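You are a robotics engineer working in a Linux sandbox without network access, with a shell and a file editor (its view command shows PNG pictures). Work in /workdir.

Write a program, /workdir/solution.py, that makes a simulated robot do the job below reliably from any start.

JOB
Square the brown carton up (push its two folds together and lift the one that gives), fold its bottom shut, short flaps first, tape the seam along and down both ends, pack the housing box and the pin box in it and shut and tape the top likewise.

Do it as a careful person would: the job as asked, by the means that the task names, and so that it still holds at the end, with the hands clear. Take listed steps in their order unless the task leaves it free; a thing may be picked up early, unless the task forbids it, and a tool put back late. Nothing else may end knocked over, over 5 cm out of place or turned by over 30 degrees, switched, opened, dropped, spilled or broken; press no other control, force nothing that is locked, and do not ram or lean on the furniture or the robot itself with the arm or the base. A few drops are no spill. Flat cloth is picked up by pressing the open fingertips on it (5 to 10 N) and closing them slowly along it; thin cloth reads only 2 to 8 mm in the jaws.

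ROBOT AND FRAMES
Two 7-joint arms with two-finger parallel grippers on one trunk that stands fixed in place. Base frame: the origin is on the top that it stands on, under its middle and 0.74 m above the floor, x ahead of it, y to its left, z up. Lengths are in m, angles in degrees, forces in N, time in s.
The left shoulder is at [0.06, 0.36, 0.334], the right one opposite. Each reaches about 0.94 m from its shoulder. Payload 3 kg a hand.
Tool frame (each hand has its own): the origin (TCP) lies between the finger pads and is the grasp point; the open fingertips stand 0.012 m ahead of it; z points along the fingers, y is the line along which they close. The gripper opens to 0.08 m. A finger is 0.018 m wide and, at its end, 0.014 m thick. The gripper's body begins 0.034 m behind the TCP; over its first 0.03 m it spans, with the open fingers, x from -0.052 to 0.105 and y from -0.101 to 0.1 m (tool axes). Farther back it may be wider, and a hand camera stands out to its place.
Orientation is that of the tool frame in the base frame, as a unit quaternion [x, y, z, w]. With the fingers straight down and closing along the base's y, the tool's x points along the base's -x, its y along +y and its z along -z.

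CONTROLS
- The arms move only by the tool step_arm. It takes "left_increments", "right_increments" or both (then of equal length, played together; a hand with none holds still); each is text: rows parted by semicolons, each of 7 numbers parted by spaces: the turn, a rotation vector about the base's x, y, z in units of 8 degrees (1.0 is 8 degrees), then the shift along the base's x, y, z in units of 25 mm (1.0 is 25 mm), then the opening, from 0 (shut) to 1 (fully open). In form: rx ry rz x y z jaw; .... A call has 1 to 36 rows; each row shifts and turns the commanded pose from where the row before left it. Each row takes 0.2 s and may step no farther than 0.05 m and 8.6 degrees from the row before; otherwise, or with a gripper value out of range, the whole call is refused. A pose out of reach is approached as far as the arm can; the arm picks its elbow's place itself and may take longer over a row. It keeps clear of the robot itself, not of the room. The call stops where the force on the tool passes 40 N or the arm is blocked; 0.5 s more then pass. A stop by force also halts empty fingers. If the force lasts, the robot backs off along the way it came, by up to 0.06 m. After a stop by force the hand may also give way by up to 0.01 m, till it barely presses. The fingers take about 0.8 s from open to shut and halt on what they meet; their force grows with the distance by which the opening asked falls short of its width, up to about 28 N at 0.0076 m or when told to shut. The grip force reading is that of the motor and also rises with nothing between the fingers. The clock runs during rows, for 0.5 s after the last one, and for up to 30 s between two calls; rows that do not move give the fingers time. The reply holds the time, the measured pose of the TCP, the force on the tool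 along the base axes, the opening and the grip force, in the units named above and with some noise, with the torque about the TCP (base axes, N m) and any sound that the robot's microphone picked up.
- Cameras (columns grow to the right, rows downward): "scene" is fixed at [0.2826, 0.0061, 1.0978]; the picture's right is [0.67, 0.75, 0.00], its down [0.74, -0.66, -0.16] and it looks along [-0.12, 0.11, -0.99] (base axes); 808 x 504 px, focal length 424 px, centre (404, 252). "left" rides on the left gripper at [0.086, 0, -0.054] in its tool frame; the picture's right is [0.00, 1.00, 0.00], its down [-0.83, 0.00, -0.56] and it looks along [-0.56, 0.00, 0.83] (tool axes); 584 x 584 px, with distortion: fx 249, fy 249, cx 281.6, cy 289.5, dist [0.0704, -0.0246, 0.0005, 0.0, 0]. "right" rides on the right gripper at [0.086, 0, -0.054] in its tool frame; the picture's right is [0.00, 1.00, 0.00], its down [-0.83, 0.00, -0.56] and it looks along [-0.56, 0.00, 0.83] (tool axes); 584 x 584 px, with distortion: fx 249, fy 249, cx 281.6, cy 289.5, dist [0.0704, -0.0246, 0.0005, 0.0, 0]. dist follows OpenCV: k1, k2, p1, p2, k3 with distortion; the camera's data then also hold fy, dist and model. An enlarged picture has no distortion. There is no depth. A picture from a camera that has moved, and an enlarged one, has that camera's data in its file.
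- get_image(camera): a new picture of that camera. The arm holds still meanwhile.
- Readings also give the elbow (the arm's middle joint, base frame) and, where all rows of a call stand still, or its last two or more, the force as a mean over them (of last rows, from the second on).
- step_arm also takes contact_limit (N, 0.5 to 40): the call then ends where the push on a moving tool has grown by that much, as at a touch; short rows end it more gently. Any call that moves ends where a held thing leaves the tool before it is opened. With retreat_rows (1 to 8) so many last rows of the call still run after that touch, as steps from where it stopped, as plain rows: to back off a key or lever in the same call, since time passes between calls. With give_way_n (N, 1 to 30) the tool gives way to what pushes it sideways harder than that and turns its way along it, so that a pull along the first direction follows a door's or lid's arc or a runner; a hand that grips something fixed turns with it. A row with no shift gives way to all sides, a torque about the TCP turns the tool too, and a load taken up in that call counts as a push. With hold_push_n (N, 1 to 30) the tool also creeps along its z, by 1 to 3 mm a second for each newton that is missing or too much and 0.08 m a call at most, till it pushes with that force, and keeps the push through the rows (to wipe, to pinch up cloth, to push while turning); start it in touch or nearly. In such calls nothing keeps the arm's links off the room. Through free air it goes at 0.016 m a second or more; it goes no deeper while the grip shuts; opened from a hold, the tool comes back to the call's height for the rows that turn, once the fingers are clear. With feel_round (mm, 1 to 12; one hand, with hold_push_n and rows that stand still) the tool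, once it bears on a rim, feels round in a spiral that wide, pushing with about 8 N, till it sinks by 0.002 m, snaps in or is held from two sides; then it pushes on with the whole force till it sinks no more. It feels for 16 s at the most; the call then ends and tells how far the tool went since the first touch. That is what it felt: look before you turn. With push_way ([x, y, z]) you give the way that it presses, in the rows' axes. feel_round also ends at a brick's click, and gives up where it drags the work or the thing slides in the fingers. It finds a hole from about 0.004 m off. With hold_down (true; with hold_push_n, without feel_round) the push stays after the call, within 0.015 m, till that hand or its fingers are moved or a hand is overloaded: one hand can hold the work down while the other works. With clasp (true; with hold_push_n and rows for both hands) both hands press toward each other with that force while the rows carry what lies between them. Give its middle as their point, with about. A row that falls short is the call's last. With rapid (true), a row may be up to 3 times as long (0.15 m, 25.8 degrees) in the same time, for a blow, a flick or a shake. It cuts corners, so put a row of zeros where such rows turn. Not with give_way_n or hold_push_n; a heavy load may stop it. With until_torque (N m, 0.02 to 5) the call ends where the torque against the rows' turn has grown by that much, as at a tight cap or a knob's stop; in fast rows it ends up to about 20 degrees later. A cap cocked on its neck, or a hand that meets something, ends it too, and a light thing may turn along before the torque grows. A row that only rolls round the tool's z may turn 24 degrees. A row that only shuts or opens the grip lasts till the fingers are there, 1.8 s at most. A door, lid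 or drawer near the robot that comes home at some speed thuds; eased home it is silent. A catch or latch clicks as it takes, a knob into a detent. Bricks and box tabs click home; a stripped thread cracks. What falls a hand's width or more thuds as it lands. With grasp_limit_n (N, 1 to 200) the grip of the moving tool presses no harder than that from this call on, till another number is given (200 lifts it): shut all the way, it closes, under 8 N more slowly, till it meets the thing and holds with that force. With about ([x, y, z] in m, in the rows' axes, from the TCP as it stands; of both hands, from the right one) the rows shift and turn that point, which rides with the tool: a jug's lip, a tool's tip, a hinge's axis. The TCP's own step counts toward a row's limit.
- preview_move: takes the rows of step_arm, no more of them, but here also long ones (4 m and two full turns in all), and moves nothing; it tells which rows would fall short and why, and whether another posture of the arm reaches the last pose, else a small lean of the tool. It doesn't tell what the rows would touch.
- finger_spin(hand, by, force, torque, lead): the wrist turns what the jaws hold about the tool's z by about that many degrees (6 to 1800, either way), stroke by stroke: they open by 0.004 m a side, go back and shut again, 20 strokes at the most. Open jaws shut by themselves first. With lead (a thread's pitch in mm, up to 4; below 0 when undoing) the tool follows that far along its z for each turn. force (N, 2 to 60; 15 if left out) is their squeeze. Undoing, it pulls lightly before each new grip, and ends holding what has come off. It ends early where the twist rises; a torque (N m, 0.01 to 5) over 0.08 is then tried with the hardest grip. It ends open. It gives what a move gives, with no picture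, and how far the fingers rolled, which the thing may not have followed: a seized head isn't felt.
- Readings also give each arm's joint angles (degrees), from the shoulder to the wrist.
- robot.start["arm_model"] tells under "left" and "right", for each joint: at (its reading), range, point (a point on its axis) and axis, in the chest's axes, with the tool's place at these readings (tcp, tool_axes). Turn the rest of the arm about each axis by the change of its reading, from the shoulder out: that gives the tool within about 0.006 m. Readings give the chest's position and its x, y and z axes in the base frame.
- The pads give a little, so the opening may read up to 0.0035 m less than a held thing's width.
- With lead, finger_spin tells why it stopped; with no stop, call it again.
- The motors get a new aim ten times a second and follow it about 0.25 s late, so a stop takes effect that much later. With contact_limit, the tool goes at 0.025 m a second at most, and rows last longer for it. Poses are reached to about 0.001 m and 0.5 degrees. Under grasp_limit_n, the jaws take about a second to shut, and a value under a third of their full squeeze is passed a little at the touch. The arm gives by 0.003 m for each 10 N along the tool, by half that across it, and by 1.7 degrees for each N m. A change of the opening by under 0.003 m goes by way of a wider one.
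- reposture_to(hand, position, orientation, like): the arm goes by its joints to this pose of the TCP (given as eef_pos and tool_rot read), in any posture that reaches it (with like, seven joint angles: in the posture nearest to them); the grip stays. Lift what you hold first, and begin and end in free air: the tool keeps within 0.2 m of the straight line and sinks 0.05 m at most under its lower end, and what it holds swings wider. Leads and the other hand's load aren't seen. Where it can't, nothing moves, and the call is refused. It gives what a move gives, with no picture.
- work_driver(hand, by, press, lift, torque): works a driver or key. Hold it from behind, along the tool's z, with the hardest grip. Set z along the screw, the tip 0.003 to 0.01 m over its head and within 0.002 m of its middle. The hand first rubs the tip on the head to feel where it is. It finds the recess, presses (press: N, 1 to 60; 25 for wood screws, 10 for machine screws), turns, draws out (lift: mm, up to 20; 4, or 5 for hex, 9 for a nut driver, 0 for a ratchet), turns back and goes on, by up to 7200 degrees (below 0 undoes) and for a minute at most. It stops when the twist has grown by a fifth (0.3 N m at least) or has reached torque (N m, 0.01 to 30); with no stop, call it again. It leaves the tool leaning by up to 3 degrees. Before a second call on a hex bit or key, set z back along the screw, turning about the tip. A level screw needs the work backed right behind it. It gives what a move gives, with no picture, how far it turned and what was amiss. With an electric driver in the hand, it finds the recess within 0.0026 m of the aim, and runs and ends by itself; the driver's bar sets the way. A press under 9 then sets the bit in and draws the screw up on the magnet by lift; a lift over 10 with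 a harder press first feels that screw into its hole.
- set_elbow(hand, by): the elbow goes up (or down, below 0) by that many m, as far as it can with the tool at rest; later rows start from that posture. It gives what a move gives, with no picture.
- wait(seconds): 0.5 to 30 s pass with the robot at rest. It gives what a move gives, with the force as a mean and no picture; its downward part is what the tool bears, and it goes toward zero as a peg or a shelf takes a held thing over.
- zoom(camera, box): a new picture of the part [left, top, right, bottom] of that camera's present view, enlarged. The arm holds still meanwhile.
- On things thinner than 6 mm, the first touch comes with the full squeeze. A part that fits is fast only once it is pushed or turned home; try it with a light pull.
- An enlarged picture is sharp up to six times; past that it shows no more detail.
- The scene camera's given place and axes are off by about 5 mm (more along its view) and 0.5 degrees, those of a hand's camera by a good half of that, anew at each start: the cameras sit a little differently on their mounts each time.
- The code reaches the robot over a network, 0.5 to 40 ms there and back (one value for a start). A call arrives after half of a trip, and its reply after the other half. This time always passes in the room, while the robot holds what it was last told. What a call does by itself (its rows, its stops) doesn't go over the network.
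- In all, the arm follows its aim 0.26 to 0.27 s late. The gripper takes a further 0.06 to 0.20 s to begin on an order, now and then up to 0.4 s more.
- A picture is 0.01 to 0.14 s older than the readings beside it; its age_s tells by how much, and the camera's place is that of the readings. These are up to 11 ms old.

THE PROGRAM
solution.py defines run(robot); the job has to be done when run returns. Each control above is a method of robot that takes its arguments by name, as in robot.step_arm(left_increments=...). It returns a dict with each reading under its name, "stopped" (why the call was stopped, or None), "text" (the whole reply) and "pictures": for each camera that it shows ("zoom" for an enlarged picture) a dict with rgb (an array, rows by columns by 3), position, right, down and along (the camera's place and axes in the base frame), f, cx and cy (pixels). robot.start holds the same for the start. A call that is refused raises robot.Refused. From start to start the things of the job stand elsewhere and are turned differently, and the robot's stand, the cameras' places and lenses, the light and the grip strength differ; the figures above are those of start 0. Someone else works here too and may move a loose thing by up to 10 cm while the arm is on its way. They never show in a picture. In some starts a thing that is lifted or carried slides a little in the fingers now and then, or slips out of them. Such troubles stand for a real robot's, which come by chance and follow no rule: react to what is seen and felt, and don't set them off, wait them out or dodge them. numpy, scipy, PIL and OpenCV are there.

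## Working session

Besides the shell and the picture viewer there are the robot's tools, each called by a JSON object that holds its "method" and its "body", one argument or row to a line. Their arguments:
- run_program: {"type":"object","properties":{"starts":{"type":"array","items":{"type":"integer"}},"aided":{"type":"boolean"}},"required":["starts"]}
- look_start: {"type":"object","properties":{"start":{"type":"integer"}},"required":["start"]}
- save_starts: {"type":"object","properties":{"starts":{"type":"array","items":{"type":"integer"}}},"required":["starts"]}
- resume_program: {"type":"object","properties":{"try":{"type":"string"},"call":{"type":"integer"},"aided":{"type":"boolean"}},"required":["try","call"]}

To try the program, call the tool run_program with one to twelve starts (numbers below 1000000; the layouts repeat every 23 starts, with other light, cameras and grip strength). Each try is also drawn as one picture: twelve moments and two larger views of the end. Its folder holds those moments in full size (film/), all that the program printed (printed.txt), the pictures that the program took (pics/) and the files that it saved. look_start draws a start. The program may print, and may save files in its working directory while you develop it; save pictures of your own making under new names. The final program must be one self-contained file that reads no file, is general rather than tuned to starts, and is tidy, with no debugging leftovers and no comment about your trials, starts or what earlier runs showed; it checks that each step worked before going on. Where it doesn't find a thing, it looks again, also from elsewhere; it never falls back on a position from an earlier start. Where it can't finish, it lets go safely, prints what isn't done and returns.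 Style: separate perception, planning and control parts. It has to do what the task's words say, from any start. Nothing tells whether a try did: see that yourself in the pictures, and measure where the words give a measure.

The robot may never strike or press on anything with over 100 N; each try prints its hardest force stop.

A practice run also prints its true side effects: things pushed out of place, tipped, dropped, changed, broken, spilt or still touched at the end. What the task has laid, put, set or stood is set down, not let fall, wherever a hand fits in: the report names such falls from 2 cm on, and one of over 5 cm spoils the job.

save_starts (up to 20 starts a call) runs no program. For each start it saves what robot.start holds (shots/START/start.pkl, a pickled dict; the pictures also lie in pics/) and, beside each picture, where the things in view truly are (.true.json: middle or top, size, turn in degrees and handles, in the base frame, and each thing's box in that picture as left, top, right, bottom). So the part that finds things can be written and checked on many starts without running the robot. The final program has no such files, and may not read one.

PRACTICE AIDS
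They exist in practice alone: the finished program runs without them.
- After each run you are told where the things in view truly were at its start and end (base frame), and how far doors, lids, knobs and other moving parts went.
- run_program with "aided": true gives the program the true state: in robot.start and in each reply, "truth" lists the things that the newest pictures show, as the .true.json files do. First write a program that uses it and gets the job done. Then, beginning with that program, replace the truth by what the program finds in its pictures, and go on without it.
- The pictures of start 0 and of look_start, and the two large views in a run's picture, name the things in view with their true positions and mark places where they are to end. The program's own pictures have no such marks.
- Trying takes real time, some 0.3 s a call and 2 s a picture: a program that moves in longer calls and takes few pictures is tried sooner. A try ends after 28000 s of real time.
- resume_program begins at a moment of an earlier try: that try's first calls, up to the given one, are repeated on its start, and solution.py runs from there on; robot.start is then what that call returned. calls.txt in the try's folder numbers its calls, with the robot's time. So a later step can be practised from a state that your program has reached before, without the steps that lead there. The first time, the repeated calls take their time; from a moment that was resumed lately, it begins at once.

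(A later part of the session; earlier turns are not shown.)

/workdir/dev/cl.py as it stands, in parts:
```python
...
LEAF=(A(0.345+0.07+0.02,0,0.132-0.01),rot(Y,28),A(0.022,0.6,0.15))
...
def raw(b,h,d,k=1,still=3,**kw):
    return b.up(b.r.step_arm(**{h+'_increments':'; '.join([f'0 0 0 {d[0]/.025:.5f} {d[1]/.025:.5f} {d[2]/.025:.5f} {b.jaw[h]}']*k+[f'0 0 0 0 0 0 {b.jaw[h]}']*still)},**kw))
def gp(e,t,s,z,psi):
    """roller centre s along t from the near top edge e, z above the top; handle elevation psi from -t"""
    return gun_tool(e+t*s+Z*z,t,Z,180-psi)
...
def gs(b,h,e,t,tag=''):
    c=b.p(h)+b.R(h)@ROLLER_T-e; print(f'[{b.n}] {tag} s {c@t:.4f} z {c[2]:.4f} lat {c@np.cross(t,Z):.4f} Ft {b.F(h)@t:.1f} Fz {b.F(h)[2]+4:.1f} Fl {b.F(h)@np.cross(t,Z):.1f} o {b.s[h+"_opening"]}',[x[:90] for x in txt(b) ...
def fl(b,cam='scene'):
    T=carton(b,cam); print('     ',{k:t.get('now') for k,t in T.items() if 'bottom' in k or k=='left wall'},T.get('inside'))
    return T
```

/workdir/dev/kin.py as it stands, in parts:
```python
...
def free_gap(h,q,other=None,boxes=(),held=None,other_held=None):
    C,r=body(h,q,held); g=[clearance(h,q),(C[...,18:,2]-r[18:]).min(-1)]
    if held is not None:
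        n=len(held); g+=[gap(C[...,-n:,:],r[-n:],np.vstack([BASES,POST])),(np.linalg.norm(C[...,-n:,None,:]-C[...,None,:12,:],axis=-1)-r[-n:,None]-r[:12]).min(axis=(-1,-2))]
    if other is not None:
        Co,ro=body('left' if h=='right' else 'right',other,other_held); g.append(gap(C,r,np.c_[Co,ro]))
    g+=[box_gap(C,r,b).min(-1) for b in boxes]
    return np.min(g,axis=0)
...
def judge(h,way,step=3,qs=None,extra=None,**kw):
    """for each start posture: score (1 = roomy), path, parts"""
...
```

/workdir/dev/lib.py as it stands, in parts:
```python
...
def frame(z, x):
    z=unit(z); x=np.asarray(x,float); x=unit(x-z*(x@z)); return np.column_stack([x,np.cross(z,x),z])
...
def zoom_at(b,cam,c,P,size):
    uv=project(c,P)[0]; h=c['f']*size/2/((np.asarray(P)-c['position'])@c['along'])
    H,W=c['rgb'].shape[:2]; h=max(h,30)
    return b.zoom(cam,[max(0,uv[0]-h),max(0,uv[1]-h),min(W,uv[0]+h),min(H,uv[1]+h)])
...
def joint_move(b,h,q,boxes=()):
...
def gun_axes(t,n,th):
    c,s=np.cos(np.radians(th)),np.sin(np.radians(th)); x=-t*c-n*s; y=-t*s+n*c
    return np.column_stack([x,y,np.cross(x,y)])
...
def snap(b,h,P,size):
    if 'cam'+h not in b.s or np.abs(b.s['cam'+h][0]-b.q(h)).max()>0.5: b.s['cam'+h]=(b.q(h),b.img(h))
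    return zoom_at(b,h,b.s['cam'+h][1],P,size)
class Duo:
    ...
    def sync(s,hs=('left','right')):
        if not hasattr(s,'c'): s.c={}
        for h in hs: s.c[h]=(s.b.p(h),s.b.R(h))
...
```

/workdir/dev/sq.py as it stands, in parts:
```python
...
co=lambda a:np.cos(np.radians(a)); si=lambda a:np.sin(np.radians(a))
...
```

{"method": "resume_program", "body": {
  "try": "040_start0",
  "call": 321,
  "aided": true
}}

```text
start 0: the program ran to its end; ended at 615 s after 22 calls; force stops 0; side effects: dp gun is still touched; picture: runs/041_start0/film.png
truly, at the start (base frame, m): housing box middle [0.196, -0.172, 0.015], turned -57.0 degrees; brown carton inside top [0.16, 0.165, 0.089], turned 90.0 degrees; pin box middle [0.043, -0.122, 0.02], turned -80.0 degrees; brown carton back bottom flap middle [0.209, 0.335, 0.012], turned to 0.0 degrees (shut 90.0, open 0.0)
truly, at the end (base frame, m): brown carton middle [0.272, -0.016, 0.136], turned 89.0 degrees; housing box middle [0.15, 0.78, 0.015], turned 0.0 degrees; brown carton inside top [0.186, -0.015, 0.181], turned 89.0 degrees; pin box middle [0.03, -0.178, 0.02], turned -116.0 degrees; red tape gun middle [0.187, -0.185, 0.342], turned 91.0 degrees; brown carton left bottom flap middle [0.187, -0.09, 0.18], turned to 93.6 degrees (shut 90.0, open 0.0); brown carton left wall middle [0.184, -0.133, 0.136], turned to 87.7 degrees (shut 90.0, open 0.0); brown carton front bottom flap middle [0.229, -0.015, 0.187], turned to 90.2 degrees (shut 90.0, open 0.0); brown carton back bottom flap middle [0.142, -0.008, 0.187], turned to 90.2 degrees (shut 90.0, open 0.0); brown carton back wall middle [0.099, -0.008, 0.136], turned to 92.3 degrees (shut 90.0, open 0.0);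 brown carton right bottom flap middle [0.185, 0.067, 0.183], turned to 90.0 degrees (shut 90.0, open 0.0); brown carton front top flap middle [0.277, -0.016, 0.043], turned to -6.1 degrees (shut 90.0, open 0.0); brown carton right wall middle [0.187, 0.11, 0.136], turned to 87.7 degrees (shut 90.0, open 0.0)
truly, parts that move: brown carton back bottom flap turns from 90 (shut) to 0 (open) degrees: 0 at the start, 0 to 90.3 on the way, 90.2 at the end; brown carton left bottom flap turns from 90 (shut) to 0 (open) degrees: 93.6 at the start, 93.6 to 93.6 on the way, 93.6 at the end; brown carton left wall turns from 90 (shut) to 0 (open) degrees: 87.9 at the start, 87.7 to 87.9 on the way, 87.7 at the end; brown carton front bottom flap turns from 90 (shut) to 0 (open) degrees: 89.7 at the start, 89.7 to 90.3 on the way, 90.2 at the end; brown carton back wall turns from 90 (shut) to 0 (open) degrees: 92.1 at the start, 92.1 to 92.3 on the way, 92.3 at the end; brown carton left top flap turns from 90 (shut) to 0 (open) degrees: 0.3 at the start, 0.3 to 0.3 on the way, 0.3 at the end; brown carton right bottom flap turns from 90 (shut) to 0 (open) degrees: 90 at the start, 90 to 90 on the way, 90 at the end; brown carton front top flap turns from 90 (shut) to 0 (open) degrees: -6.3 at the start, -8.7 to -6.1 on the way, -6.1 at the end
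 s -0.0117 z -0.0279 lat 0.0033 Ft -10.4 Fz -1.4 Fl -1.3 o 0.022 ['heard: rip', 'stops so far: 10, the hardest at 56 N']
[2] 25 s -0.0089 z -0.0060 lat 0.0004 Ft -9.4 Fz -1.8 Fl 0.2 o 0.0227 ['heard: rip', 'stops so far: 10, the hardest at 56 N']
[3] 30.0 s -0.0085 z -0.0011 lat -0.0001 Ft -5.9 Fz -0.5 Fl -1.0 o 0.0227 ['stops so far: 10, the hardest at 56 N']
[4] 41.666666666666664 s -0.0037 z 0.0067 lat -0.0009 Ft -0.6 Fz 0.7 Fl 0.0 o 0.0224 ['heard: rip', 'stops so far: 10, the hardest at 56 N']
[5] 53.33333333333333 s -0.0014 z 0.0097 lat -0.0023 Ft -0.3 Fz -0.1 Fl 0.4 o 0.0219 ['stops so far: 10, the hardest at 56 N']
[6] 65.0 s 0.0039 z 0.0095 lat -0.0005 Ft -0.4 Fz 0.3 Fl 0.0 o 0.022 ['stops so far: 10, the hardest at 56 N']
[8] 67.0 s 0.0244 z 0.0121 lat -0.0007 Ft 0.4 Fz -0.2 Fl 0.4 o 0.022 ['stops so far: 10, the hardest at 56 N']
[9] 70.0 s 0.0530 z 0.0120 lat -0.0011 Ft 0.3 Fz -0.1 Fl 0.6 o 0.022 ['stops so far: 10, the hardest at 56 N']
[10] 74.0 s 0.0942 z 0.0118 lat -0.0020 Ft -0.5 Fz -0.5 Fl 1.0 o 0.022 ['stops so far: 10, the hardest at 56 N']
[12] released s 0.0940 z 0.0117 lat -0.0019 Ft 0.9 Fz 0.8 Fl 0.0 o 0.022 ['stops so far: 10, the hardest at 56 N']
      {'left bottom flap': 93.6, 'front bottom flap': 90.3, 'left wall': 87.7, 'back bottom flap': 90.3, 'right bottom flap': 90.0} {'name': 'brown carton inside', 'top': [0.186, -0.015, 0.181], 'size': [0.228, 0.158], 'yaw': 89.0}
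  via 1
[15] away s 0.0941 z 0.0117 lat -0.0019 Ft 0.2 Fz 0.5 Fl 0.2 o 0.022 ['stops so far: 10, the hardest at 56 N']
      {'right bottom flap': 90.0, 'back bottom flap': 90.3, 'front bottom flap': 90.3, 'left bottom flap': 93.6, 'left wall': 87.7} {'name': 'brown carton inside', 'top': [0.186, -0.015, 0.181], 'size': [0.228, 0.158], 'yaw': 89.0}
[17] 85 s 0.1346 z 0.0122 lat -0.0009 Ft 0.0 Fz 1.1 Fl -0.1 o 0.022 ['heard: snap', 'stops so far: 10, the hardest at 56 N']
[18] 105 s 0.1846 z 0.0114 lat -0.0006 Ft 0.1 Fz 0.0 Fl 0.1 o 0.022 ['heard: rip, rip', 'stops so far: 10, the hardest at 56 N']
[19] 120 s 0.2250 z 0.0093 lat -0.0015 Ft -0.7 Fz 0.6 Fl -0.2 o 0.022 ['heard: rip', 'stops so far: 10, the hardest at 56 N']
[20] 130 s 0.2481 z 0.0095 lat -0.0013 Ft -0.3 Fz -0.2 Fl -0.2 o 0.022 ['stops so far: 10, the hardest at 56 N']
      {'left bottom flap': 93.6, 'left wall': 87.7, 'front bottom flap': 90.2, 'back bottom flap': 90.2, 'right bottom flap': 90.0} {'name': 'brown carton inside', 'top': [0.186, -0.015, 0.181], 'size': [0.228, 0.158], 'yaw': 89.0}
```

```bash
cd /workdir; head -3 runs/041*/printed.txt | cut -c1-300; python dev/sheet.py . -c 4 -h 440 -n zoom
```

```text
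[1] start s -0.0117 z -0.0279 lat 0.0033 Ft -10.4 Fz -1.4 Fl -1.3 o 0.022 ['heard: rip', 'stops so far: 10, the hardest at 56 N']
[2] 25 s -0.0089 z -0.0060 lat 0.0004 Ft -9.4 Fz -1.8 Fl 0.2 o 0.0227 ['heard: rip', 'stops so far: 10, the hardest at 56 N']
[3] 30.0 s -0.0085 z -0.0011 lat -0.0001 Ft -5.9 Fz -0.5 Fl -1.0 o 0.0227 ['stops so far: 10, the hardest at 56 N']
/workdir/runs/041_start0 3
```

View /workdir/view/a.png

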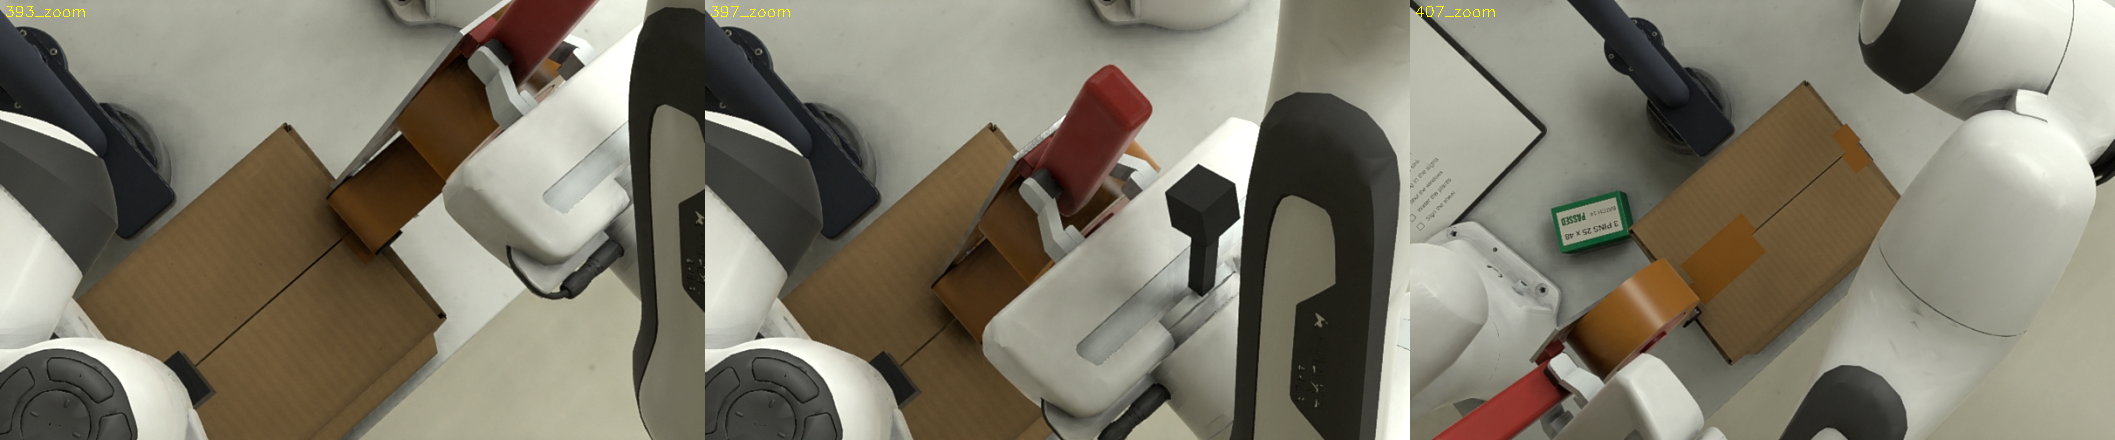

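```bash
cd /workdir
cat > solution.py <<'E'
import sys; sys.path.insert(0,'/workdir/dev')
from cl import *
def run(robot):
    b=Bot(robot); d=Duo(b); b.jaw['left']=0; b.jaw['right']=1; HELD['left']=GUN_HELD
    h='left'; t=-Y; e=A(0.186,0.113,0.19); c=b.img('scene')
    gs(b,h,e,t,'start')
    def go(s,z,psi,**kw): d.go(left=gp(e,t,s,z,psi),v=0.004,w=3,settle=3,**kw); gs(b,h,e,t,f'{psi}')
    go(0.250,0.008,142); go(0.256,0.004,142); go(0.259,-0.004,142); fl(b)
    for i in range(1,7):
        go(0.259-0.0015*i,-0.004-0.01*i,142); 
        if i%2==0: fl(b)
    zoom_at(b,'scene',c,e+t*0.25,0.25)
    for psi in (136,130,124,118,112):
        go(0.25+0.028*max(0,si(131.4-psi)),-0.064,psi)
    fl(b); go(0.29,-0.064,112)
    zoom_at(b,'scene',c,e+t*0.25,0.25)
    d.rel(h,A(0.15,0,0.1)); gs(b,h,e,t)
    aim(b,'right',e+t*0.25-Z*0.04,[A(x,y,z) for x in (0.15,0.25,0.35) for y in (-0.25,-0.3) for z in (0.2,0.3)],boxes=[(A(0.187,0,0.1),np.eye(3),A(0.1,0.13,0.1))])
    snap(b,'right',e+t*0.25-Z*0.04,0.3)
E
```

```text
(no output)
```

{"method": "resume_program", "body": {
  "try": "041_start0",
  "call": 343,
  "aided": true
}}

```text
start 0: the program ran to its end; ended at 652 s after 28 calls; force stops 0; side effects: dp gun is still touched; picture: runs/042_start0/film.png
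truly, at the start (base frame, m): housing box middle [0.196, -0.172, 0.015], turned -57.0 degrees; brown carton inside top [0.16, 0.165, 0.089], turned 90.0 degrees; pin box middle [0.043, -0.122, 0.02], turned -80.0 degrees; brown carton back bottom flap middle [0.209, 0.335, 0.012], turned to 0.0 degrees (shut 90.0, open 0.0)
truly, at the end (base frame, m): brown carton middle [0.273, 0.01, 0.136], turned 91.0 degrees; housing box middle [0.15, 0.78, 0.015], turned 0.0 degrees; brown carton inside top [0.186, 0.009, 0.181], turned 91.0 degrees; pin box middle [0.03, -0.178, 0.02], turned -116.0 degrees; red tape gun middle [0.334, -0.181, 0.377], turned 92.0 degrees; brown carton left wall middle [0.187, -0.11, 0.136], turned to 87.7 degrees (shut 90.0, open 0.0); brown carton left bottom flap middle [0.188, -0.067, 0.181], turned to 93.4 degrees (shut 90.0, open 0.0); brown carton left top flap middle [0.187, -0.11, 0.046], turned to 0.3 degrees (shut 90.0, open 0.0); brown carton front bottom flap middle [0.229, 0.009, 0.187], turned to 90.1 degrees (shut 90.0, open 0.0); brown carton back bottom flap middle [0.142, 0.014, 0.187], turned to 90.1 degrees (shut 90.0, open 0.0); brown carton front top flap middle [0.277, 0.01, 0.043], turned to -5.9 degrees (shut 90.0, open 0.0); brown carton back wall middle [0.099, 0.014, 0.136], turned to 92.3 degrees (shut 90.0, open 0.0); brown carton right bottom flap middle [0.183, 0.091, 0.183], turned to 89.8 degrees (shut 90.0, open 0.0); brown carton right wall middle [0.184, 0.134, 0.136], turned to 87.7 degrees (shut 90.0, open 0.0)
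truly, parts that move: brown carton back bottom flap turns from 90 (shut) to 0 (open) degrees: 0 at the start, 0 to 90.3 on the way, 90.1 at the end; brown carton left bottom flap turns from 90 (shut) to 0 (open) degrees: 93.6 at the start, 93.4 to 93.6 on the way, 93.4 at the end; brown carton left wall turns from 90 (shut) to 0 (open) degrees: 87.7 at the start, 87.7 to 87.7 on the way, 87.7 at the end; brown carton front bottom flap turns from 90 (shut) to 0 (open) degrees: 90.3 at the start, 90.1 to 90.3 on the way, 90.1 at the end; brown carton back wall turns from 90 (shut) to 0 (open) degrees: 92.3 at the start, 92.3 to 92.3 on the way, 92.3 at the end; brown carton left top flap turns from 90 (shut) to 0 (open) degrees: 0.3 at the start, 0.3 to 0.3 on the way, 0.3 at the end; brown carton right bottom flap turns from 90 (shut) to 0 (open) degrees: 90 at the start, 89.8 to 90 on the way, 89.8 at the end; brown carton front top flap turns from 90 (shut) to 0 (open) degrees: -8.7 at the start, -8.7 to -5.9 on the way, -5.9 at the end
: [0.228, 0.158], 'yaw': 90.0}
[6] 142 s 0.2571 z -0.0136 lat 0.0007 Ft -0.2 Fz 0.1 Fl 0.4 o 0.0219 ['stops so far: 10, the hardest at 56 N']
[7] 142 s 0.2567 z -0.0233 lat 0.0012 Ft 0.3 Fz 0.5 Fl -0.2 o 0.0219 ['stops so far: 10, the hardest at 56 N']
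      {'left wall': 87.7, 'left bottom flap': 93.6, 'front bottom flap': 90.2, 'back bottom flap': 90.2, 'right bottom flap': 89.9} {'name': 'brown carton inside', 'top': [0.186, -0.011, 0.181], 'size': [0.228, 0.158], 'yaw': 90.0}
[9] 142 s 0.2551 z -0.0332 lat 0.0009 Ft -0.2 Fz -1.2 Fl -0.6 o 0.0219 ['stops so far: 10, the hardest at 56 N']
[10] 142 s 0.2536 z -0.0434 lat 0.0008 Ft 0.1 Fz 0.0 Fl 0.4 o 0.0219 ['stops so far: 10, the hardest at 56 N']
      {'left wall': 87.7, 'left bottom flap': 93.6, 'front bottom flap': 90.2, 'back bottom flap': 90.1, 'right bottom flap': 89.9} {'name': 'brown carton inside', 'top': [0.186, -0.008, 0.181], 'size': [0.228, 0.158], 'yaw': 90.0}
[12] 142 s 0.2528 z -0.0538 lat 0.0014 Ft 0.4 Fz -0.4 Fl 0.3 o 0.0219 ['stops so far: 10, the hardest at 56 N']
[13] 142 s 0.2511 z -0.0624 lat 0.0008 Ft 0.6 Fz -0.6 Fl -0.5 o 0.0219 ['stops so far: 10, the hardest at 56 N']
      {'left wall': 87.7, 'left bottom flap': 93.5, 'front bottom flap': 90.1, 'back bottom flap': 90.1, 'right bottom flap': 89.9} {'name': 'brown carton inside', 'top': [0.186, -0.005, 0.181], 'size': [0.228, 0.158], 'yaw': 90.0}
[16] 136 s 0.2503 z -0.0630 lat 0.0009 Ft 0.0 Fz 0.0 Fl 0.4 o 0.0219 ['stops so far: 10, the hardest at 56 N']
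[17] 130 s 0.2497 z -0.0633 lat 0.0001 Ft 0.3 Fz -0.7 Fl -0.3 o 0.0219 ['stops so far: 10, the hardest at 56 N']
[18] 124 s 0.2537 z -0.0633 lat 0.0009 Ft 0.4 Fz -0.3 Fl 0.4 o 0.0219 ['stops so far: 10, the hardest at 56 N']
[19] 118 s 0.2561 z -0.0629 lat 0.0003 Ft 0.1 Fz -0.5 Fl 0.3 o 0.0219 ['stops so far: 10, the hardest at 56 N']
[20] 112 s 0.2592 z -0.0629 lat 0.0008 Ft 0.1 Fz 0.5 Fl 0.1 o 0.0219 ['stops so far: 10, the hardest at 56 N']
      {'left bottom flap': 93.4, 'left wall': 87.7, 'front bottom flap': 90.1, 'back bottom flap': 90.1, 'right bottom flap': 89.8} {'name': 'brown carton inside', 'top': [0.186, 0.009, 0.181], 'size': [0.228, 0.158], 'yaw': 91.0}
[22] 112 s 0.2891 z -0.0633 lat 0.0017 Ft 0.3 Fz 0.5 Fl -0.8 o 0.0219 ['stops so far: 10, the hardest at 56 N']
[24]  s 0.2874 z 0.0360 lat -0.1484 Ft -0.5 Fz 0.1 Fl -0.3 o 0.0219 ['heard: snap', 'stops so far: 10, the hardest at 56 N']
aim [ 0.35 -0.3   0.3 ] 0.047 [ -6.   5. -12. 153.  45. 104.  39.]
  via 1
```

```bash
cd /workdir; head -3 runs/042*/printed.txt | cut -c1-300; python dev/sheet.py . -c 4 -h 440 -n zoom
```

```text
[1] start s 0.2480 z 0.0093 lat -0.0026 Ft 0.0 Fz -0.5 Fl -0.8 o 0.0219 ['taken']
[2] 142 s 0.2502 z 0.0080 lat 0.0007 Ft 0.3 Fz 1.4 Fl 0.1 o 0.0219 ['heard: rip', 'stops so far: 10, the hardest at 56 N']
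[3] 142 s 0.2564 z 0.0039 lat 0.0009 Ft -0.7 Fz 0.5 Fl 0.1 o 0.0219 ['stops so far: 10, the hardest at 56 N']
/workdir/runs/042_start0 3
```

View /workdir/view/a.png

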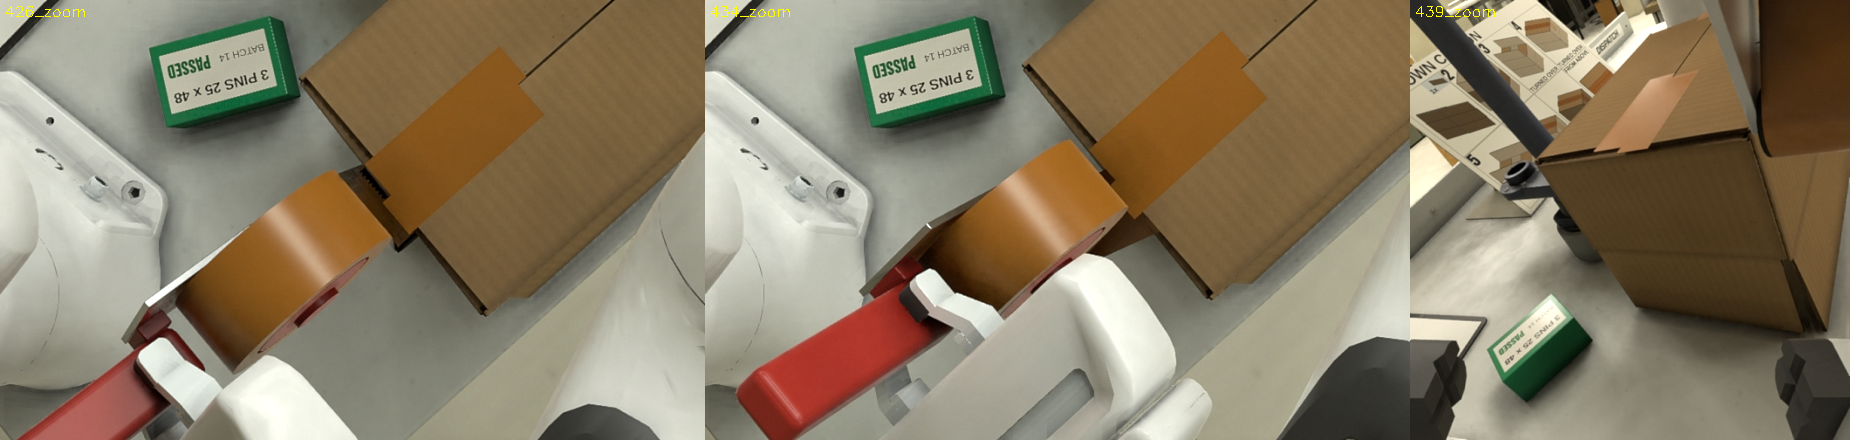

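```bash
cd /workdir
cat > solution.py <<'E'
import sys; sys.path.insert(0,'/workdir/dev')
from cl import *
def run(robot):
    b=Bot(robot); d=Duo(b); b.jaw['left']=0; b.jaw['right']=1; HELD['left']=GUN_HELD
    h='left'; t=-Y; e=A(0.187,0.113,0.19); c=b.img('scene')
    def go(s,z,psi,lat=0,**kw): d.sync([h]); d.go(left=gp(e+X*lat,t,s,z,psi),v=0.01,w=5,settle=2,**kw)
    def push(F,ds,tag):
        raw(b,h,Z*0,1,10,hold_push_n=F,push_way=[0,0,-1]); gs(b,h,e,t,tag)
        raw(b,h,t*ds/5,5,3,hold_push_n=F,push_way=[0,0,-1]); gs(b,h,e,t,'   rolled')
    go(-0.05,0.04,40); go(0.005,0.03,80); go(0.005,0.015,80)
    for F in (1,2,3,5): push(F,0.02,f'F{F}')
    raw(b,h,Z*0.005,2)
    d.sync(['right']); d.rel('right',Z*0.05,v=0.005,settle=3); fl(b,'right')
    joint_move(b,'right',A(0,-40,0,100,0,80,-20),[(A(0.187,0,0.1),np.eye(3),A(0.1,0.13,0.1))])
    for s,psi,lat in ((0.105,53,0),(0.135,62,0),(0.165,142,0),(0.195,90,0.015),(0.22,90,0.009)):
        go(s,0.025,psi,lat); go(s,0.015,psi,lat); push(6,0.015,f'psi{psi} lat{lat}'); raw(b,h,Z*0.005,2)
    d.sync(); d.rel(h,A(0.12,-0.05,0.1)); gs(b,h,e,t)
    zoom_at(b,'scene',c,e+t*0.12,0.35)
E
```

```text
(no output)
```

{"method": "resume_program", "body": {
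  "try": "040_start0",
  "call": 314,
  "aided": true
}}

```text
start 0: the program ran to its end; ended at 653 s after 44 calls; force stops 0; side effects: dp gun is still touched; picture: runs/043_start0/film.png
truly, at the start (base frame, m): housing box middle [0.196, -0.172, 0.015], turned -57.0 degrees; brown carton inside top [0.16, 0.165, 0.089], turned 90.0 degrees; pin box middle [0.043, -0.122, 0.02], turned -80.0 degrees; brown carton back bottom flap middle [0.209, 0.335, 0.012], turned to 0.0 degrees (shut 90.0, open 0.0)
truly, at the end (base frame, m): brown carton middle [0.274, -0.012, 0.136], turned 89.0 degrees; housing box middle [0.15, 0.78, 0.015], turned 0.0 degrees; brown carton inside top [0.187, -0.011, 0.181], turned 89.0 degrees; pin box middle [0.03, -0.178, 0.02], turned -116.0 degrees; red tape gun middle [0.316, -0.136, 0.445], turned -88.0 degrees; brown carton left bottom flap middle [0.188, -0.086, 0.18], turned to 93.5 degrees (shut 90.0, open 0.0); brown carton front bottom flap middle [0.231, -0.011, 0.187], turned to 90.3 degrees (shut 90.0, open 0.0); brown carton back bottom flap middle [0.144, -0.004, 0.187], turned to 90.2 degrees (shut 90.0, open 0.0); brown carton left wall middle [0.186, -0.129, 0.136], turned to 87.7 degrees (shut 90.0, open 0.0); brown carton right bottom flap middle [0.187, 0.071, 0.183], turned to 90.1 degrees (shut 90.0, open 0.0); brown carton back wall middle [0.1, -0.003, 0.136], turned to 92.3 degrees (shut 90.0, open 0.0); brown carton right wall middle [0.188, 0.114, 0.136], turned to 87.7 degrees (shut 90.0, open 0.0); brown carton front top flap middle [0.278, -0.012, 0.043], turned to -5.8 degrees (shut 90.0, open 0.0)
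truly, parts that move: brown carton back bottom flap turns from 90 (shut) to 0 (open) degrees: 0 at the start, 0 to 90.3 on the way, 90.2 at the end; brown carton left bottom flap turns from 90 (shut) to 0 (open) degrees: 93.6 at the start, 93.5 to 93.6 on the way, 93.5 at the end; brown carton left wall turns from 90 (shut) to 0 (open) degrees: 87.9 at the start, 87.7 to 87.9 on the way, 87.7 at the end; brown carton front bottom flap turns from 90 (shut) to 0 (open) degrees: 89.7 at the start, 89.7 to 90.3 on the way, 90.3 at the end; brown carton back wall turns from 90 (shut) to 0 (open) degrees: 92.1 at the start, 92.1 to 92.3 on the way, 92.3 at the end; brown carton left top flap turns from 90 (shut) to 0 (open) degrees: 0.3 at the start, 0.3 to 0.3 on the way, 0.3 at the end; brown carton right bottom flap turns from 90 (shut) to 0 (open) degrees: 90 at the start, 90 to 90.1 on the way, 90.1 at the end; brown carton front top flap turns from 90 (shut) to 0 (open) degrees: -6.3 at the start, -8.8 to -5.8 on the way, -5.8 at the end
ops so far: 10, the hardest at 56 N']
[6]    rolled s 0.0256 z 0.0088 lat 0.0002 Ft -0.3 Fz 1.3 Fl 0.8 o 0.0217 ['stops so far: 10, the hardest at 56 N']
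[7] F2 s 0.0260 z 0.0089 lat 0.0002 Ft 0.1 Fz 2.5 Fl -0.4 o 0.0217 ['stops so far: 10, the hardest at 56 N']
[8]    rolled s 0.0454 z 0.0084 lat -0.0006 Ft -0.2 Fz -0.7 Fl 0.5 o 0.0217 ['heard: rip', 'stops so far: 10, the hardest at 56 N']
[9] F3 s 0.0463 z 0.0085 lat -0.0007 Ft -0.1 Fz 2.8 Fl -0.1 o 0.0217 ['stops so far: 10, the hardest at 56 N']
[10]    rolled s 0.0652 z 0.0085 lat -0.0003 Ft -0.5 Fz 3.8 Fl 0.0 o 0.0217 ['heard: rip', 'stops so far: 10, the hardest at 56 N']
[11] F5 s 0.0661 z 0.0081 lat -0.0002 Ft -0.3 Fz 7.5 Fl -0.1 o 0.0217 ['stops so far: 10, the hardest at 56 N']
[12]    rolled s 0.0863 z 0.0082 lat -0.0005 Ft -0.2 Fz 7.4 Fl 0.7 o 0.0217 ['heard: rip', 'stops so far: 10, the hardest at 56 N']
      {'left bottom flap': 93.6, 'front bottom flap': 90.3, 'left wall': 87.7, 'back bottom flap': 90.3, 'right bottom flap': 90.1} {'name': 'brown carton inside', 'top': [0.187, -0.015, 0.181], 'size': [0.228, 0.158], 'yaw': 89.0}
  via 1
[20] psi53 lat0 s 0.1071 z 0.0102 lat -0.0004 Ft -0.8 Fz 3.7 Fl 0.1 o 0.0217 ['heard: rip', 'stops so far: 10, the hardest at 56 N']
[21]    rolled s 0.1233 z 0.0102 lat -0.0003 Ft -0.1 Fz 4.7 Fl 0.3 o 0.0217 ['heard: rip', 'stops so far: 10, the hardest at 56 N']
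[25] psi62 lat0 s 0.1374 z 0.0099 lat 0.0001 Ft 0.1 Fz 4.3 Fl -1.0 o 0.0217 ['heard: rip', 'stops so far: 10, the hardest at 56 N']
[26]    rolled s 0.1525 z 0.0098 lat 0.0004 Ft -0.6 Fz 4.9 Fl 0.1 o 0.0217 ['heard: rip', 'stops so far: 10, the hardest at 56 N']
[30] psi142 lat0 s 0.1646 z -0.0043 lat -0.0001 Ft 0.0 Fz -0.3 Fl 0.5 o 0.0293 ['stops so far: 10, the hardest at 56 N']
[31]    rolled s 0.1795 z -0.0180 lat 0.0008 Ft -0.7 Fz 0.2 Fl 0.5 o 0.0293 ['stops so far: 10, the hardest at 56 N']
[35] psi90 lat0.015 s 0.1948 z -0.0004 lat -0.0141 Ft -0.2 Fz -0.9 Fl 0.3 o 0.0265 ['stops so far: 10, the hardest at 56 N']
[36]    rolled s 0.2099 z -0.0115 lat -0.0142 Ft 0.2 Fz -0.3 Fl 0.1 o 0.0265 ['stops so far: 10, the hardest at 56 N']
[40] psi90 lat0.009 s 0.2206 z -0.0012 lat -0.0080 Ft -0.7 Fz 0.0 Fl 0.2 o 0.0265 ['stops so far: 10, the hardest at 56 N']
[41]    rolled s 0.2351 z -0.0128 lat -0.0083 Ft 0.1 Fz -0.2 Fl 0.1 o 0.0265 ['stops so far: 10, the hardest at 56 N']
[43]  s 0.2853 z 0.0958 lat -0.1277 Ft -0.2 Fz 0.0 Fl 0.6 o 0.0266 ['heard: snap', 'stops so far: 10, the hardest at 56 N']
```

```bash
cd /workdir; head -5 runs/043*/printed.txt | cut -c1-300; python dev/sheet.py . -c 4 -h 440 -n zoom
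```

```text
[5] F1 s 0.0055 z 0.0111 lat 0.0004 Ft 0.4 Fz 0.0 Fl 0.6 o 0.0217 ['stops so far: 10, the hardest at 56 N']
[6]    rolled s 0.0256 z 0.0088 lat 0.0002 Ft -0.3 Fz 1.3 Fl 0.8 o 0.0217 ['stops so far: 10, the hardest at 56 N']
[7] F2 s 0.0260 z 0.0089 lat 0.0002 Ft 0.1 Fz 2.5 Fl -0.4 o 0.0217 ['stops so far: 10, the hardest at 56 N']
[8]    rolled s 0.0454 z 0.0084 lat -0.0006 Ft -0.2 Fz -0.7 Fl 0.5 o 0.0217 ['heard: rip', 'stops so far: 10, the hardest at 56 N']
[9] F3 s 0.0463 z 0.0085 lat -0.0007 Ft -0.1 Fz 2.8 Fl -0.1 o 0.0217 ['stops so far: 10, the hardest at 56 N']
/workdir/runs/043_start0 1
```

View /workdir/view/a.png

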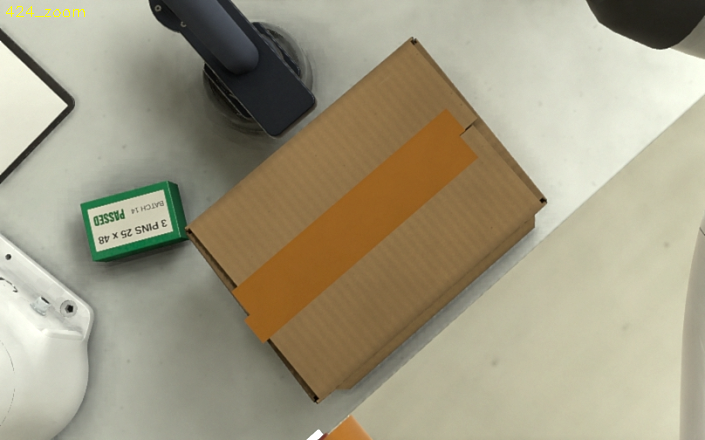

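```bash
cd /workdir
cat >> dev/cl.py <<'E'
def gpath(e,t,keys,ds=0.008,da=4):
    out=[]
    for a,b in zip(keys,keys[1:]):
        a,b=np.array(a,float),np.array(b,float); n=max(1,int(np.ceil(max(np.hypot(*(b-a)[:2])/ds,abs(b[2]-a[2])/da))))
        out+=[gp(e,t,*(a+(b-a)*i/n)) for i in range(1,n+1)]
    return out
def gnow(b,h,e,t):
    c=b.p(h)+b.R(h)@ROLLER_T-e; x=b.R(h)[:,0]; return (c@t,c[2],np.degrees(np.arctan2(x[2],-x@t))%360)
E
cat > solution.py <<'E'
import sys; sys.path.insert(0,'/workdir/dev')
from cl import *
def run(robot):
    b=Bot(robot); d=Duo(b); b.jaw['left']=0; b.jaw['right']=1; HELD['left']=GUN_HELD
    h='left'; t=-Y; e=A(0.187,0.113,0.19); c=b.img('scene')
    def go(*keys,lat=0,**kw): d.sync([h]); d.go(left=gpath(e+X*lat,t,[gnow(b,h,e,t)]+list(keys),0.015,5),v=0.04,w=8,settle=2,**kw)
    def push(F,n,dv,tag):
        raw(b,h,Z*0,1,10,hold_push_n=F,push_way=list(n)); gs(b,h,e,t,tag)
        raw(b,h,dv/5,5,3,hold_push_n=F,push_way=list(n)); gs(b,h,e,t,'   rolled')
    go((-0.04,-0.05,30),(-0.025,-0.05,82),(-0.014,-0.05,82)); push(5,t,Z*0.015,'wall th8')
    go((-0.02,-0.03,60),(-0.014,-0.025,60)); push(5,t,Z*0.015,'wall th30')
    go((-0.02,0.02,65),(0.005,0.02,65),(0.005,0.012,65)); push(5,-Z,t*0.035,'top')
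    for psi in (50,44,38,32):
        go((0.04,0.013+0.028*max(0,si(41.4-psi)),psi)); gs(b,h,e,t,f'cut {psi}'); raw(b,h,Z*0,1,10,hold_push_n=4,push_way=[0,0,-1]); gs(b,h,e,t,'   pressed')
    go((0.04,0.06,32),(0.04,0.06,80)); gs(b,h,e,t,'lifted'); zoom_at(b,'scene',c,e+t*0.03,0.25)
    d.sync(['right']); d.rel('right',Z*0.05,v=0.005,settle=3)
    joint_move(b,'right',A(0,-40,0,100,0,80,-20),[(A(0.187,0,0.1),np.eye(3),A(0.1,0.13,0.1))])
    for s,psi,lat in ((0.08,90,0.024),(0.11,90,0.018),(0.14,90,0.012),(0.17,90,0.007),(0.21,142,0)):
        go((s,0.025,psi),(s,0.014,psi),lat=lat); push(5,-Z,t*0.012,f'psi{psi} lat{lat}'); raw(b,h,Z*0.005,2)
    d.sync(); d.rel(h,A(0.14,-0.05,0.1)); gs(b,h,e,t)
    zoom_at(b,'scene',c,e+t*0.12,0.35)
E
sed -i "s/\[x\[:90\] for x in txt(b)\]/[x[:90] for x in txt(b) if 'so far' not in x]/" dev/cl.py
```

```text
(no output)
```

{"method": "resume_program", "body": {
  "try": "040_start0",
  "call": 314,
  "aided": true
}}

```text
start 0: the program ran to its end; ended at 654 s after 45 calls; force stops 0; side effects: dp gun is still touched; picture: runs/044_start0/film.png
truly, at the start (base frame, m): housing box middle [0.196, -0.172, 0.015], turned -57.0 degrees; brown carton inside top [0.16, 0.165, 0.089], turned 90.0 degrees; pin box middle [0.043, -0.122, 0.02], turned -80.0 degrees; brown carton back bottom flap middle [0.209, 0.335, 0.012], turned to 0.0 degrees (shut 90.0, open 0.0)
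truly, at the end (base frame, m): brown carton middle [0.274, -0.016, 0.136], turned 89.0 degrees; housing box middle [0.15, 0.78, 0.015], turned 0.0 degrees; brown carton inside top [0.187, -0.014, 0.181], turned 89.0 degrees; pin box middle [0.03, -0.178, 0.02], turned -116.0 degrees; red tape gun middle [0.265, -0.219, 0.39], turned 91.0 degrees; brown carton left bottom flap middle [0.187, -0.09, 0.18], turned to 93.6 degrees (shut 90.0, open 0.0); brown carton left wall middle [0.185, -0.133, 0.136], turned to 87.7 degrees (shut 90.0, open 0.0); brown carton front bottom flap middle [0.231, -0.015, 0.187], turned to 90.3 degrees (shut 90.0, open 0.0); brown carton back bottom flap middle [0.144, -0.007, 0.187], turned to 90.2 degrees (shut 90.0, open 0.0); brown carton right bottom flap middle [0.187, 0.068, 0.183], turned to 90.1 degrees (shut 90.0, open 0.0); brown carton back wall middle [0.1, -0.007, 0.136], turned to 92.3 degrees (shut 90.0, open 0.0); brown carton front top flap middle [0.278, -0.016, 0.043], turned to -6.0 degrees (shut 90.0, open 0.0)
truly, parts that move: brown carton back bottom flap turns from 90 (shut) to 0 (open) degrees: 0 at the start, 0 to 90.3 on the way, 90.2 at the end; brown carton left bottom flap turns from 90 (shut) to 0 (open) degrees: 93.6 at the start, 93.6 to 93.6 on the way, 93.6 at the end; brown carton left wall turns from 90 (shut) to 0 (open) degrees: 87.9 at the start, 87.7 to 87.9 on the way, 87.7 at the end; brown carton front bottom flap turns from 90 (shut) to 0 (open) degrees: 89.7 at the start, 89.7 to 90.3 on the way, 90.3 at the end; brown carton back wall turns from 90 (shut) to 0 (open) degrees: 92.1 at the start, 92.1 to 92.3 on the way, 92.3 at the end; brown carton left top flap turns from 90 (shut) to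 0 (open) degrees: 0.3 at the start, 0.3 to 0.3 on the way, 0.3 at the end; brown carton right bottom flap turns from 90 (shut) to 0 (open) degrees: 90 at the start, 90 to 90.1 on the way, 90.1 at the end; brown carton front top flap turns from 90 (shut) to 0 (open) degrees: -6.3 at the start, -8.7 to -6 on the way, -6 at the end
[3] wall th8 s -0.0129 z -0.0516 lat 0.0007 Ft -3.6 Fz -0.7 Fl -0.2 o 0.0217 []
[4]    rolled s -0.0123 z -0.0372 lat 0.0008 Ft -3.6 Fz -0.9 Fl -0.9 o 0.0217 []
[6] wall th30 s -0.0118 z -0.0240 lat -0.0009 Ft -4.3 Fz -0.3 Fl 0.6 o 0.0217 []
[7]    rolled s -0.0116 z -0.0098 lat -0.0012 Ft -3.8 Fz -1.0 Fl -0.5 o 0.022 ['heard: rip']
[9] top s 0.0113 z 0.0089 lat -0.0004 Ft 0.9 Fz 2.7 Fl -0.2 o 0.0218 ['heard: rip']
[10]    rolled s 0.0467 z 0.0088 lat 0.0004 Ft -0.7 Fz 3.2 Fl 1.1 o 0.0218 ['heard: rip']
[11] cut 50 s 0.0359 z 0.0092 lat -0.0008 Ft 0.1 Fz 0.2 Fl 0.6 o 0.0218 ['heard: rip']
[12]    pressed s 0.0394 z 0.0089 lat -0.0010 Ft -1.3 Fz 6.8 Fl 0.3 o 0.0218 []
[13] cut 44 s 0.0382 z 0.0092 lat 0.0002 Ft -1.4 Fz 1.8 Fl 0.0 o 0.0218 []
[14]    pressed s 0.0403 z 0.0091 lat -0.0000 Ft -0.8 Fz 5.4 Fl 0.3 o 0.0218 []
[15] cut 38 s 0.0386 z 0.0110 lat 0.0012 Ft -0.9 Fz 1.1 Fl 0.3 o 0.0218 ['heard: snap']
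[16]    pressed s 0.0399 z 0.0112 lat 0.0013 Ft -1.8 Fz 5.1 Fl 0.3 o 0.0218 []
[17] cut 32 s 0.0389 z 0.0134 lat 0.0005 Ft 0.2 Fz -0.7 Fl 0.0 o 0.0218 []
[18]    pressed s 0.0398 z 0.0137 lat 0.0004 Ft -0.2 Fz 4.5 Fl 0.6 o 0.0218 []
[19] lifted s 0.0391 z 0.0590 lat 0.0007 Ft 0.9 Fz 0.4 Fl 0.2 o 0.0218 []
[25] psi90 lat0.024 s 0.0815 z 0.0098 lat -0.0243 Ft -0.1 Fz 5.7 Fl -0.7 o 0.0218 []
[26]    rolled s 0.0927 z 0.0101 lat -0.0244 Ft -0.7 Fz 4.1 Fl 0.7 o 0.0218 []
[29] psi90 lat0.018 s 0.1114 z 0.0099 lat -0.0185 Ft 0.6 Fz 4.7 Fl 0.6 o 0.0218 []
[30]    rolled s 0.1226 z 0.0098 lat -0.0183 Ft -0.4 Fz 4.0 Fl 0.3 o 0.0218 []
[33] psi90 lat0.012 s 0.1396 z 0.0102 lat -0.0130 Ft -0.6 Fz 4.3 Fl -0.4 o 0.0218 ['heard: rip']
[34]    rolled s 0.1535 z 0.0098 lat -0.0128 Ft -0.2 Fz 2.9 Fl 0.1 o 0.0218 ['heard: rip']
[37] psi90 lat0.007 s 0.1699 z 0.0100 lat -0.0059 Ft 0.3 Fz 5.0 Fl 0.2 o 0.0218 ['heard: rip']
[38]    rolled s 0.1818 z 0.0101 lat -0.0057 Ft 0.3 Fz 4.1 Fl -0.2 o 0.0218 []
[41] psi142 lat0 s 0.2082 z 0.0093 lat 0.0008 Ft 0.3 Fz 4.3 Fl 0.8 o 0.0218 ['heard: rip']
[42]    rolled s 0.2198 z 0.0091 lat -0.0000 Ft -0.7 Fz 6.4 Fl 0.0 o 0.0218 []
[44]  s 0.2523 z 0.0724 lat -0.0780 Ft 0.1 Fz -0.2 Fl 0.0 o 0.0218 ['heard: snap']
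```

```bash
cd /workdir; head -5 runs/044*/printed.txt | cut -c1-300; python dev/sheet.py . -c 4 -h 400 -n zoom
```

```text
[3] wall th8 s -0.0129 z -0.0516 lat 0.0007 Ft -3.6 Fz -0.7 Fl -0.2 o 0.0217 []
[4]    rolled s -0.0123 z -0.0372 lat 0.0008 Ft -3.6 Fz -0.9 Fl -0.9 o 0.0217 []
[6] wall th30 s -0.0118 z -0.0240 lat -0.0009 Ft -4.3 Fz -0.3 Fl 0.6 o 0.0217 []
[7]    rolled s -0.0116 z -0.0098 lat -0.0012 Ft -3.8 Fz -1.0 Fl -0.5 o 0.022 ['heard: rip']
[9] top s 0.0113 z 0.0089 lat -0.0004 Ft 0.9 Fz 2.7 Fl -0.2 o 0.0218 ['heard: rip']
/workdir/runs/044_start0 2
```

View /workdir/view/a.png

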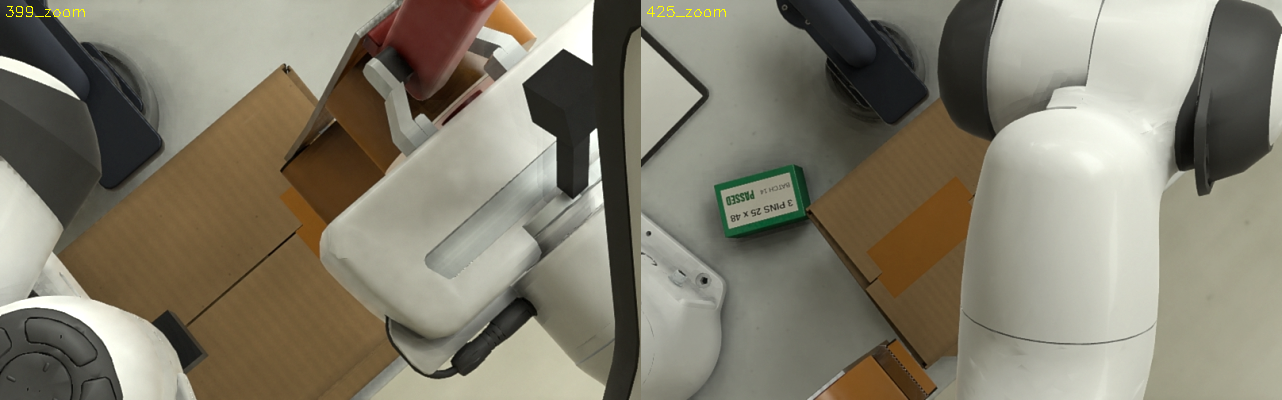

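```bash
cd /workdir
cd dev; cat > t.py <<'E'
from cl import *
import itertools
def tool_in_gun(side,lean,gx=-0.045):
    # tool axes in gun frame; wrist leans to the handle end
    z=A(si(lean),0,-co(lean)); R=frame(z,X*side); return A(gx,-0.015,0),R
GS=A([-0.135,-0.015,0,0.02],[-0.1,-0.015,0,0.02],[-0.07,-0.015,0,0.02],[0.0375,0.011,0,0.058],[0.1,-0.03,0,0.03],[0.1415,-0.049,0,0.025])
def pose(e,s,z,psi,g):
    G=gun_axes(-Y,Z,180-psi); c=e-Y*s+Z*z; o=c-G@A(0.1415,-0.049,0); return o+G@g[0],G@g[1]
KEYS=[(-0.04,-0.06,45),(-0.012,-0.06,45),(-0.012,0,45),(0,0.012,58),(0.04,0.012,62),(0.24,0.012,138),(0.26,0,140),(0.26,-0.06,140),(0.265,-0.06,124),(0.29,-0.03,120)]
def way(e,g):
    out=[pose(e,*KEYS[0],g)]
    for a,b in zip(KEYS,KEYS[1:]):
        a,b=np.array(a),np.array(b); n=int(abs(b[2]-a[2])/12)+1; out+=[pose(e,*(a+(b-a)*i/n),g) for i in range(1,n+1)]
    return out
UPQ=A(0,-40,0,100,0,80,-20)
if __name__=='__main__':
  for h,(side,lean),xc,zt in itertools.product(('left','right'),((-1,0),(1,0),(1,20)),(0.17,0.195),(0.191,0.111)):
    g=tool_in_gun(side,lean); held=np.c_[(GS[:,:3]-g[0])@g[1],GS[:,3]]
    e=A(xc,0.124,zt)
    ex=lambda S:np.c_[kin.free_gap(h,S,held=held,other=UPQ).min(1)/0.03]
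    o=kin.judge(h,way(e,g),step=4,extra=ex,boxes=[LEAF] if h=='right' else [])
    print(h,side,lean,xc,zt,kin.say(o))
E
time python t.py
```

```text
left -1 0 0.17 0.191 -1.06 [ 0.6  0.6  1.7  1.4 -1.1] [-101, -6, 109, 155, 9, 114, -47] -> [-98, -39, 149, 89, 84, 127, 78]
left -1 0 0.17 0.111 0.23 [1.  1.1 4.2 1.5 0.2] [20, 18, -12, 153, 9, 100, -47] -> [51, 42, 11, 90, 63, 108, 76]
left -1 0 0.195 0.191 0.26 [0.8 1.4 4.1 1.5 0.3] [54, 7, -47, 150, 8, 115, -47] -> [70, 39, -19, 86, 78, 124, 80]
left -1 0 0.195 0.111 0.80 [1.  1.7 3.9 1.5 0.8] [19, 20, -11, 148, 8, 103, -47] -> [50, 45, 9, 86, 63, 111, 77]
left 1 0 0.17 0.191 -1.15 [ 0.4  0.3  4.1  1.5 -1.1] [-96, 90, 75, 153, -17, 122, -143] -> [8, 68, 76, 95, 23, 83, -75]
left 1 0 0.17 0.111 -0.60 [-0.2  1.1  2.5  1.4 -0.6] [-46, 26, 46, 153, -3, 99, -207] -> [21, 56, 51, 92, 40, 91, -93]
left 1 0 0.195 0.191 -0.29 [-0.1  0.9  1.   1.1 -0.3] [110, -18, -107, 151, 2, 113, -207] -> [84, 43, -38, 85, 88, 133, -101]
left 1 0 0.195 0.111 -0.03 [ 0.4  1.5  1.8  1.4 -0. ] [-56, 35, 53, 148, -7, 102, -199] -> [20, 58, 52, 89, 37, 93, -91]
left 1 20 0.17 0.191 -0.36 [ 0.1  1.1  3.   1.4 -0.4] [48, -20, -55, 162, 5, 104, -207] -> [67, 35, -8, 80, 58, 117, -99]
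left 1 20 0.17 0.111 -0.27 [ 0.1  1.1  1.6  1.3 -0.3] [-85, 20, 76, 162, -1, 89, -207] -> [-96, -45, 148, 81, 68, 121, -110]
left 1 20 0.195 0.191 0.10 [0.1 1.4 2.5 1.4 0.2] [59, -18, -64, 157, 6, 104, -207] -> [72, 39, -18, 75, 62, 122, -101]
left 1 20 0.195 0.111 0.18 [0.5 1.5 2.5 1.4 0.2] [96, -30, -107, 157, -6, 91, -199] -> [86, 50, -40, 76, 73, 127, -111]
right -1 0 0.17 0.191 0.07 [0.7 0.1 2.8 1.4 0.6] [46, 64, 30, 63, 52, 101, 105] -> [1, -12, 18, 150, 24, 130, -18]
right -1 0 0.17 0.111 none
right -1 0 0.195 0.191 none
right -1 0 0.195 0.111 none
right 1 0 0.17 0.191 -0.56 [-0.6  0.1  2.9  1.4  0.6] [58, 60, 7, 62, 69, 110, -79] -> [33, -11, -14, 150, 24, 127, -192]
right 1 0 0.17 0.111 none
right 1 0 0.195 0.191 none
right 1 0 0.195 0.111 none
right 1 20 0.17 0.191 none
right 1 20 0.17 0.111 none
right 1 20 0.195 0.191 none
right 1 20 0.195 0.111 none
real	0m4.018s
user	0m3.552s
sys	0m0.461s
```

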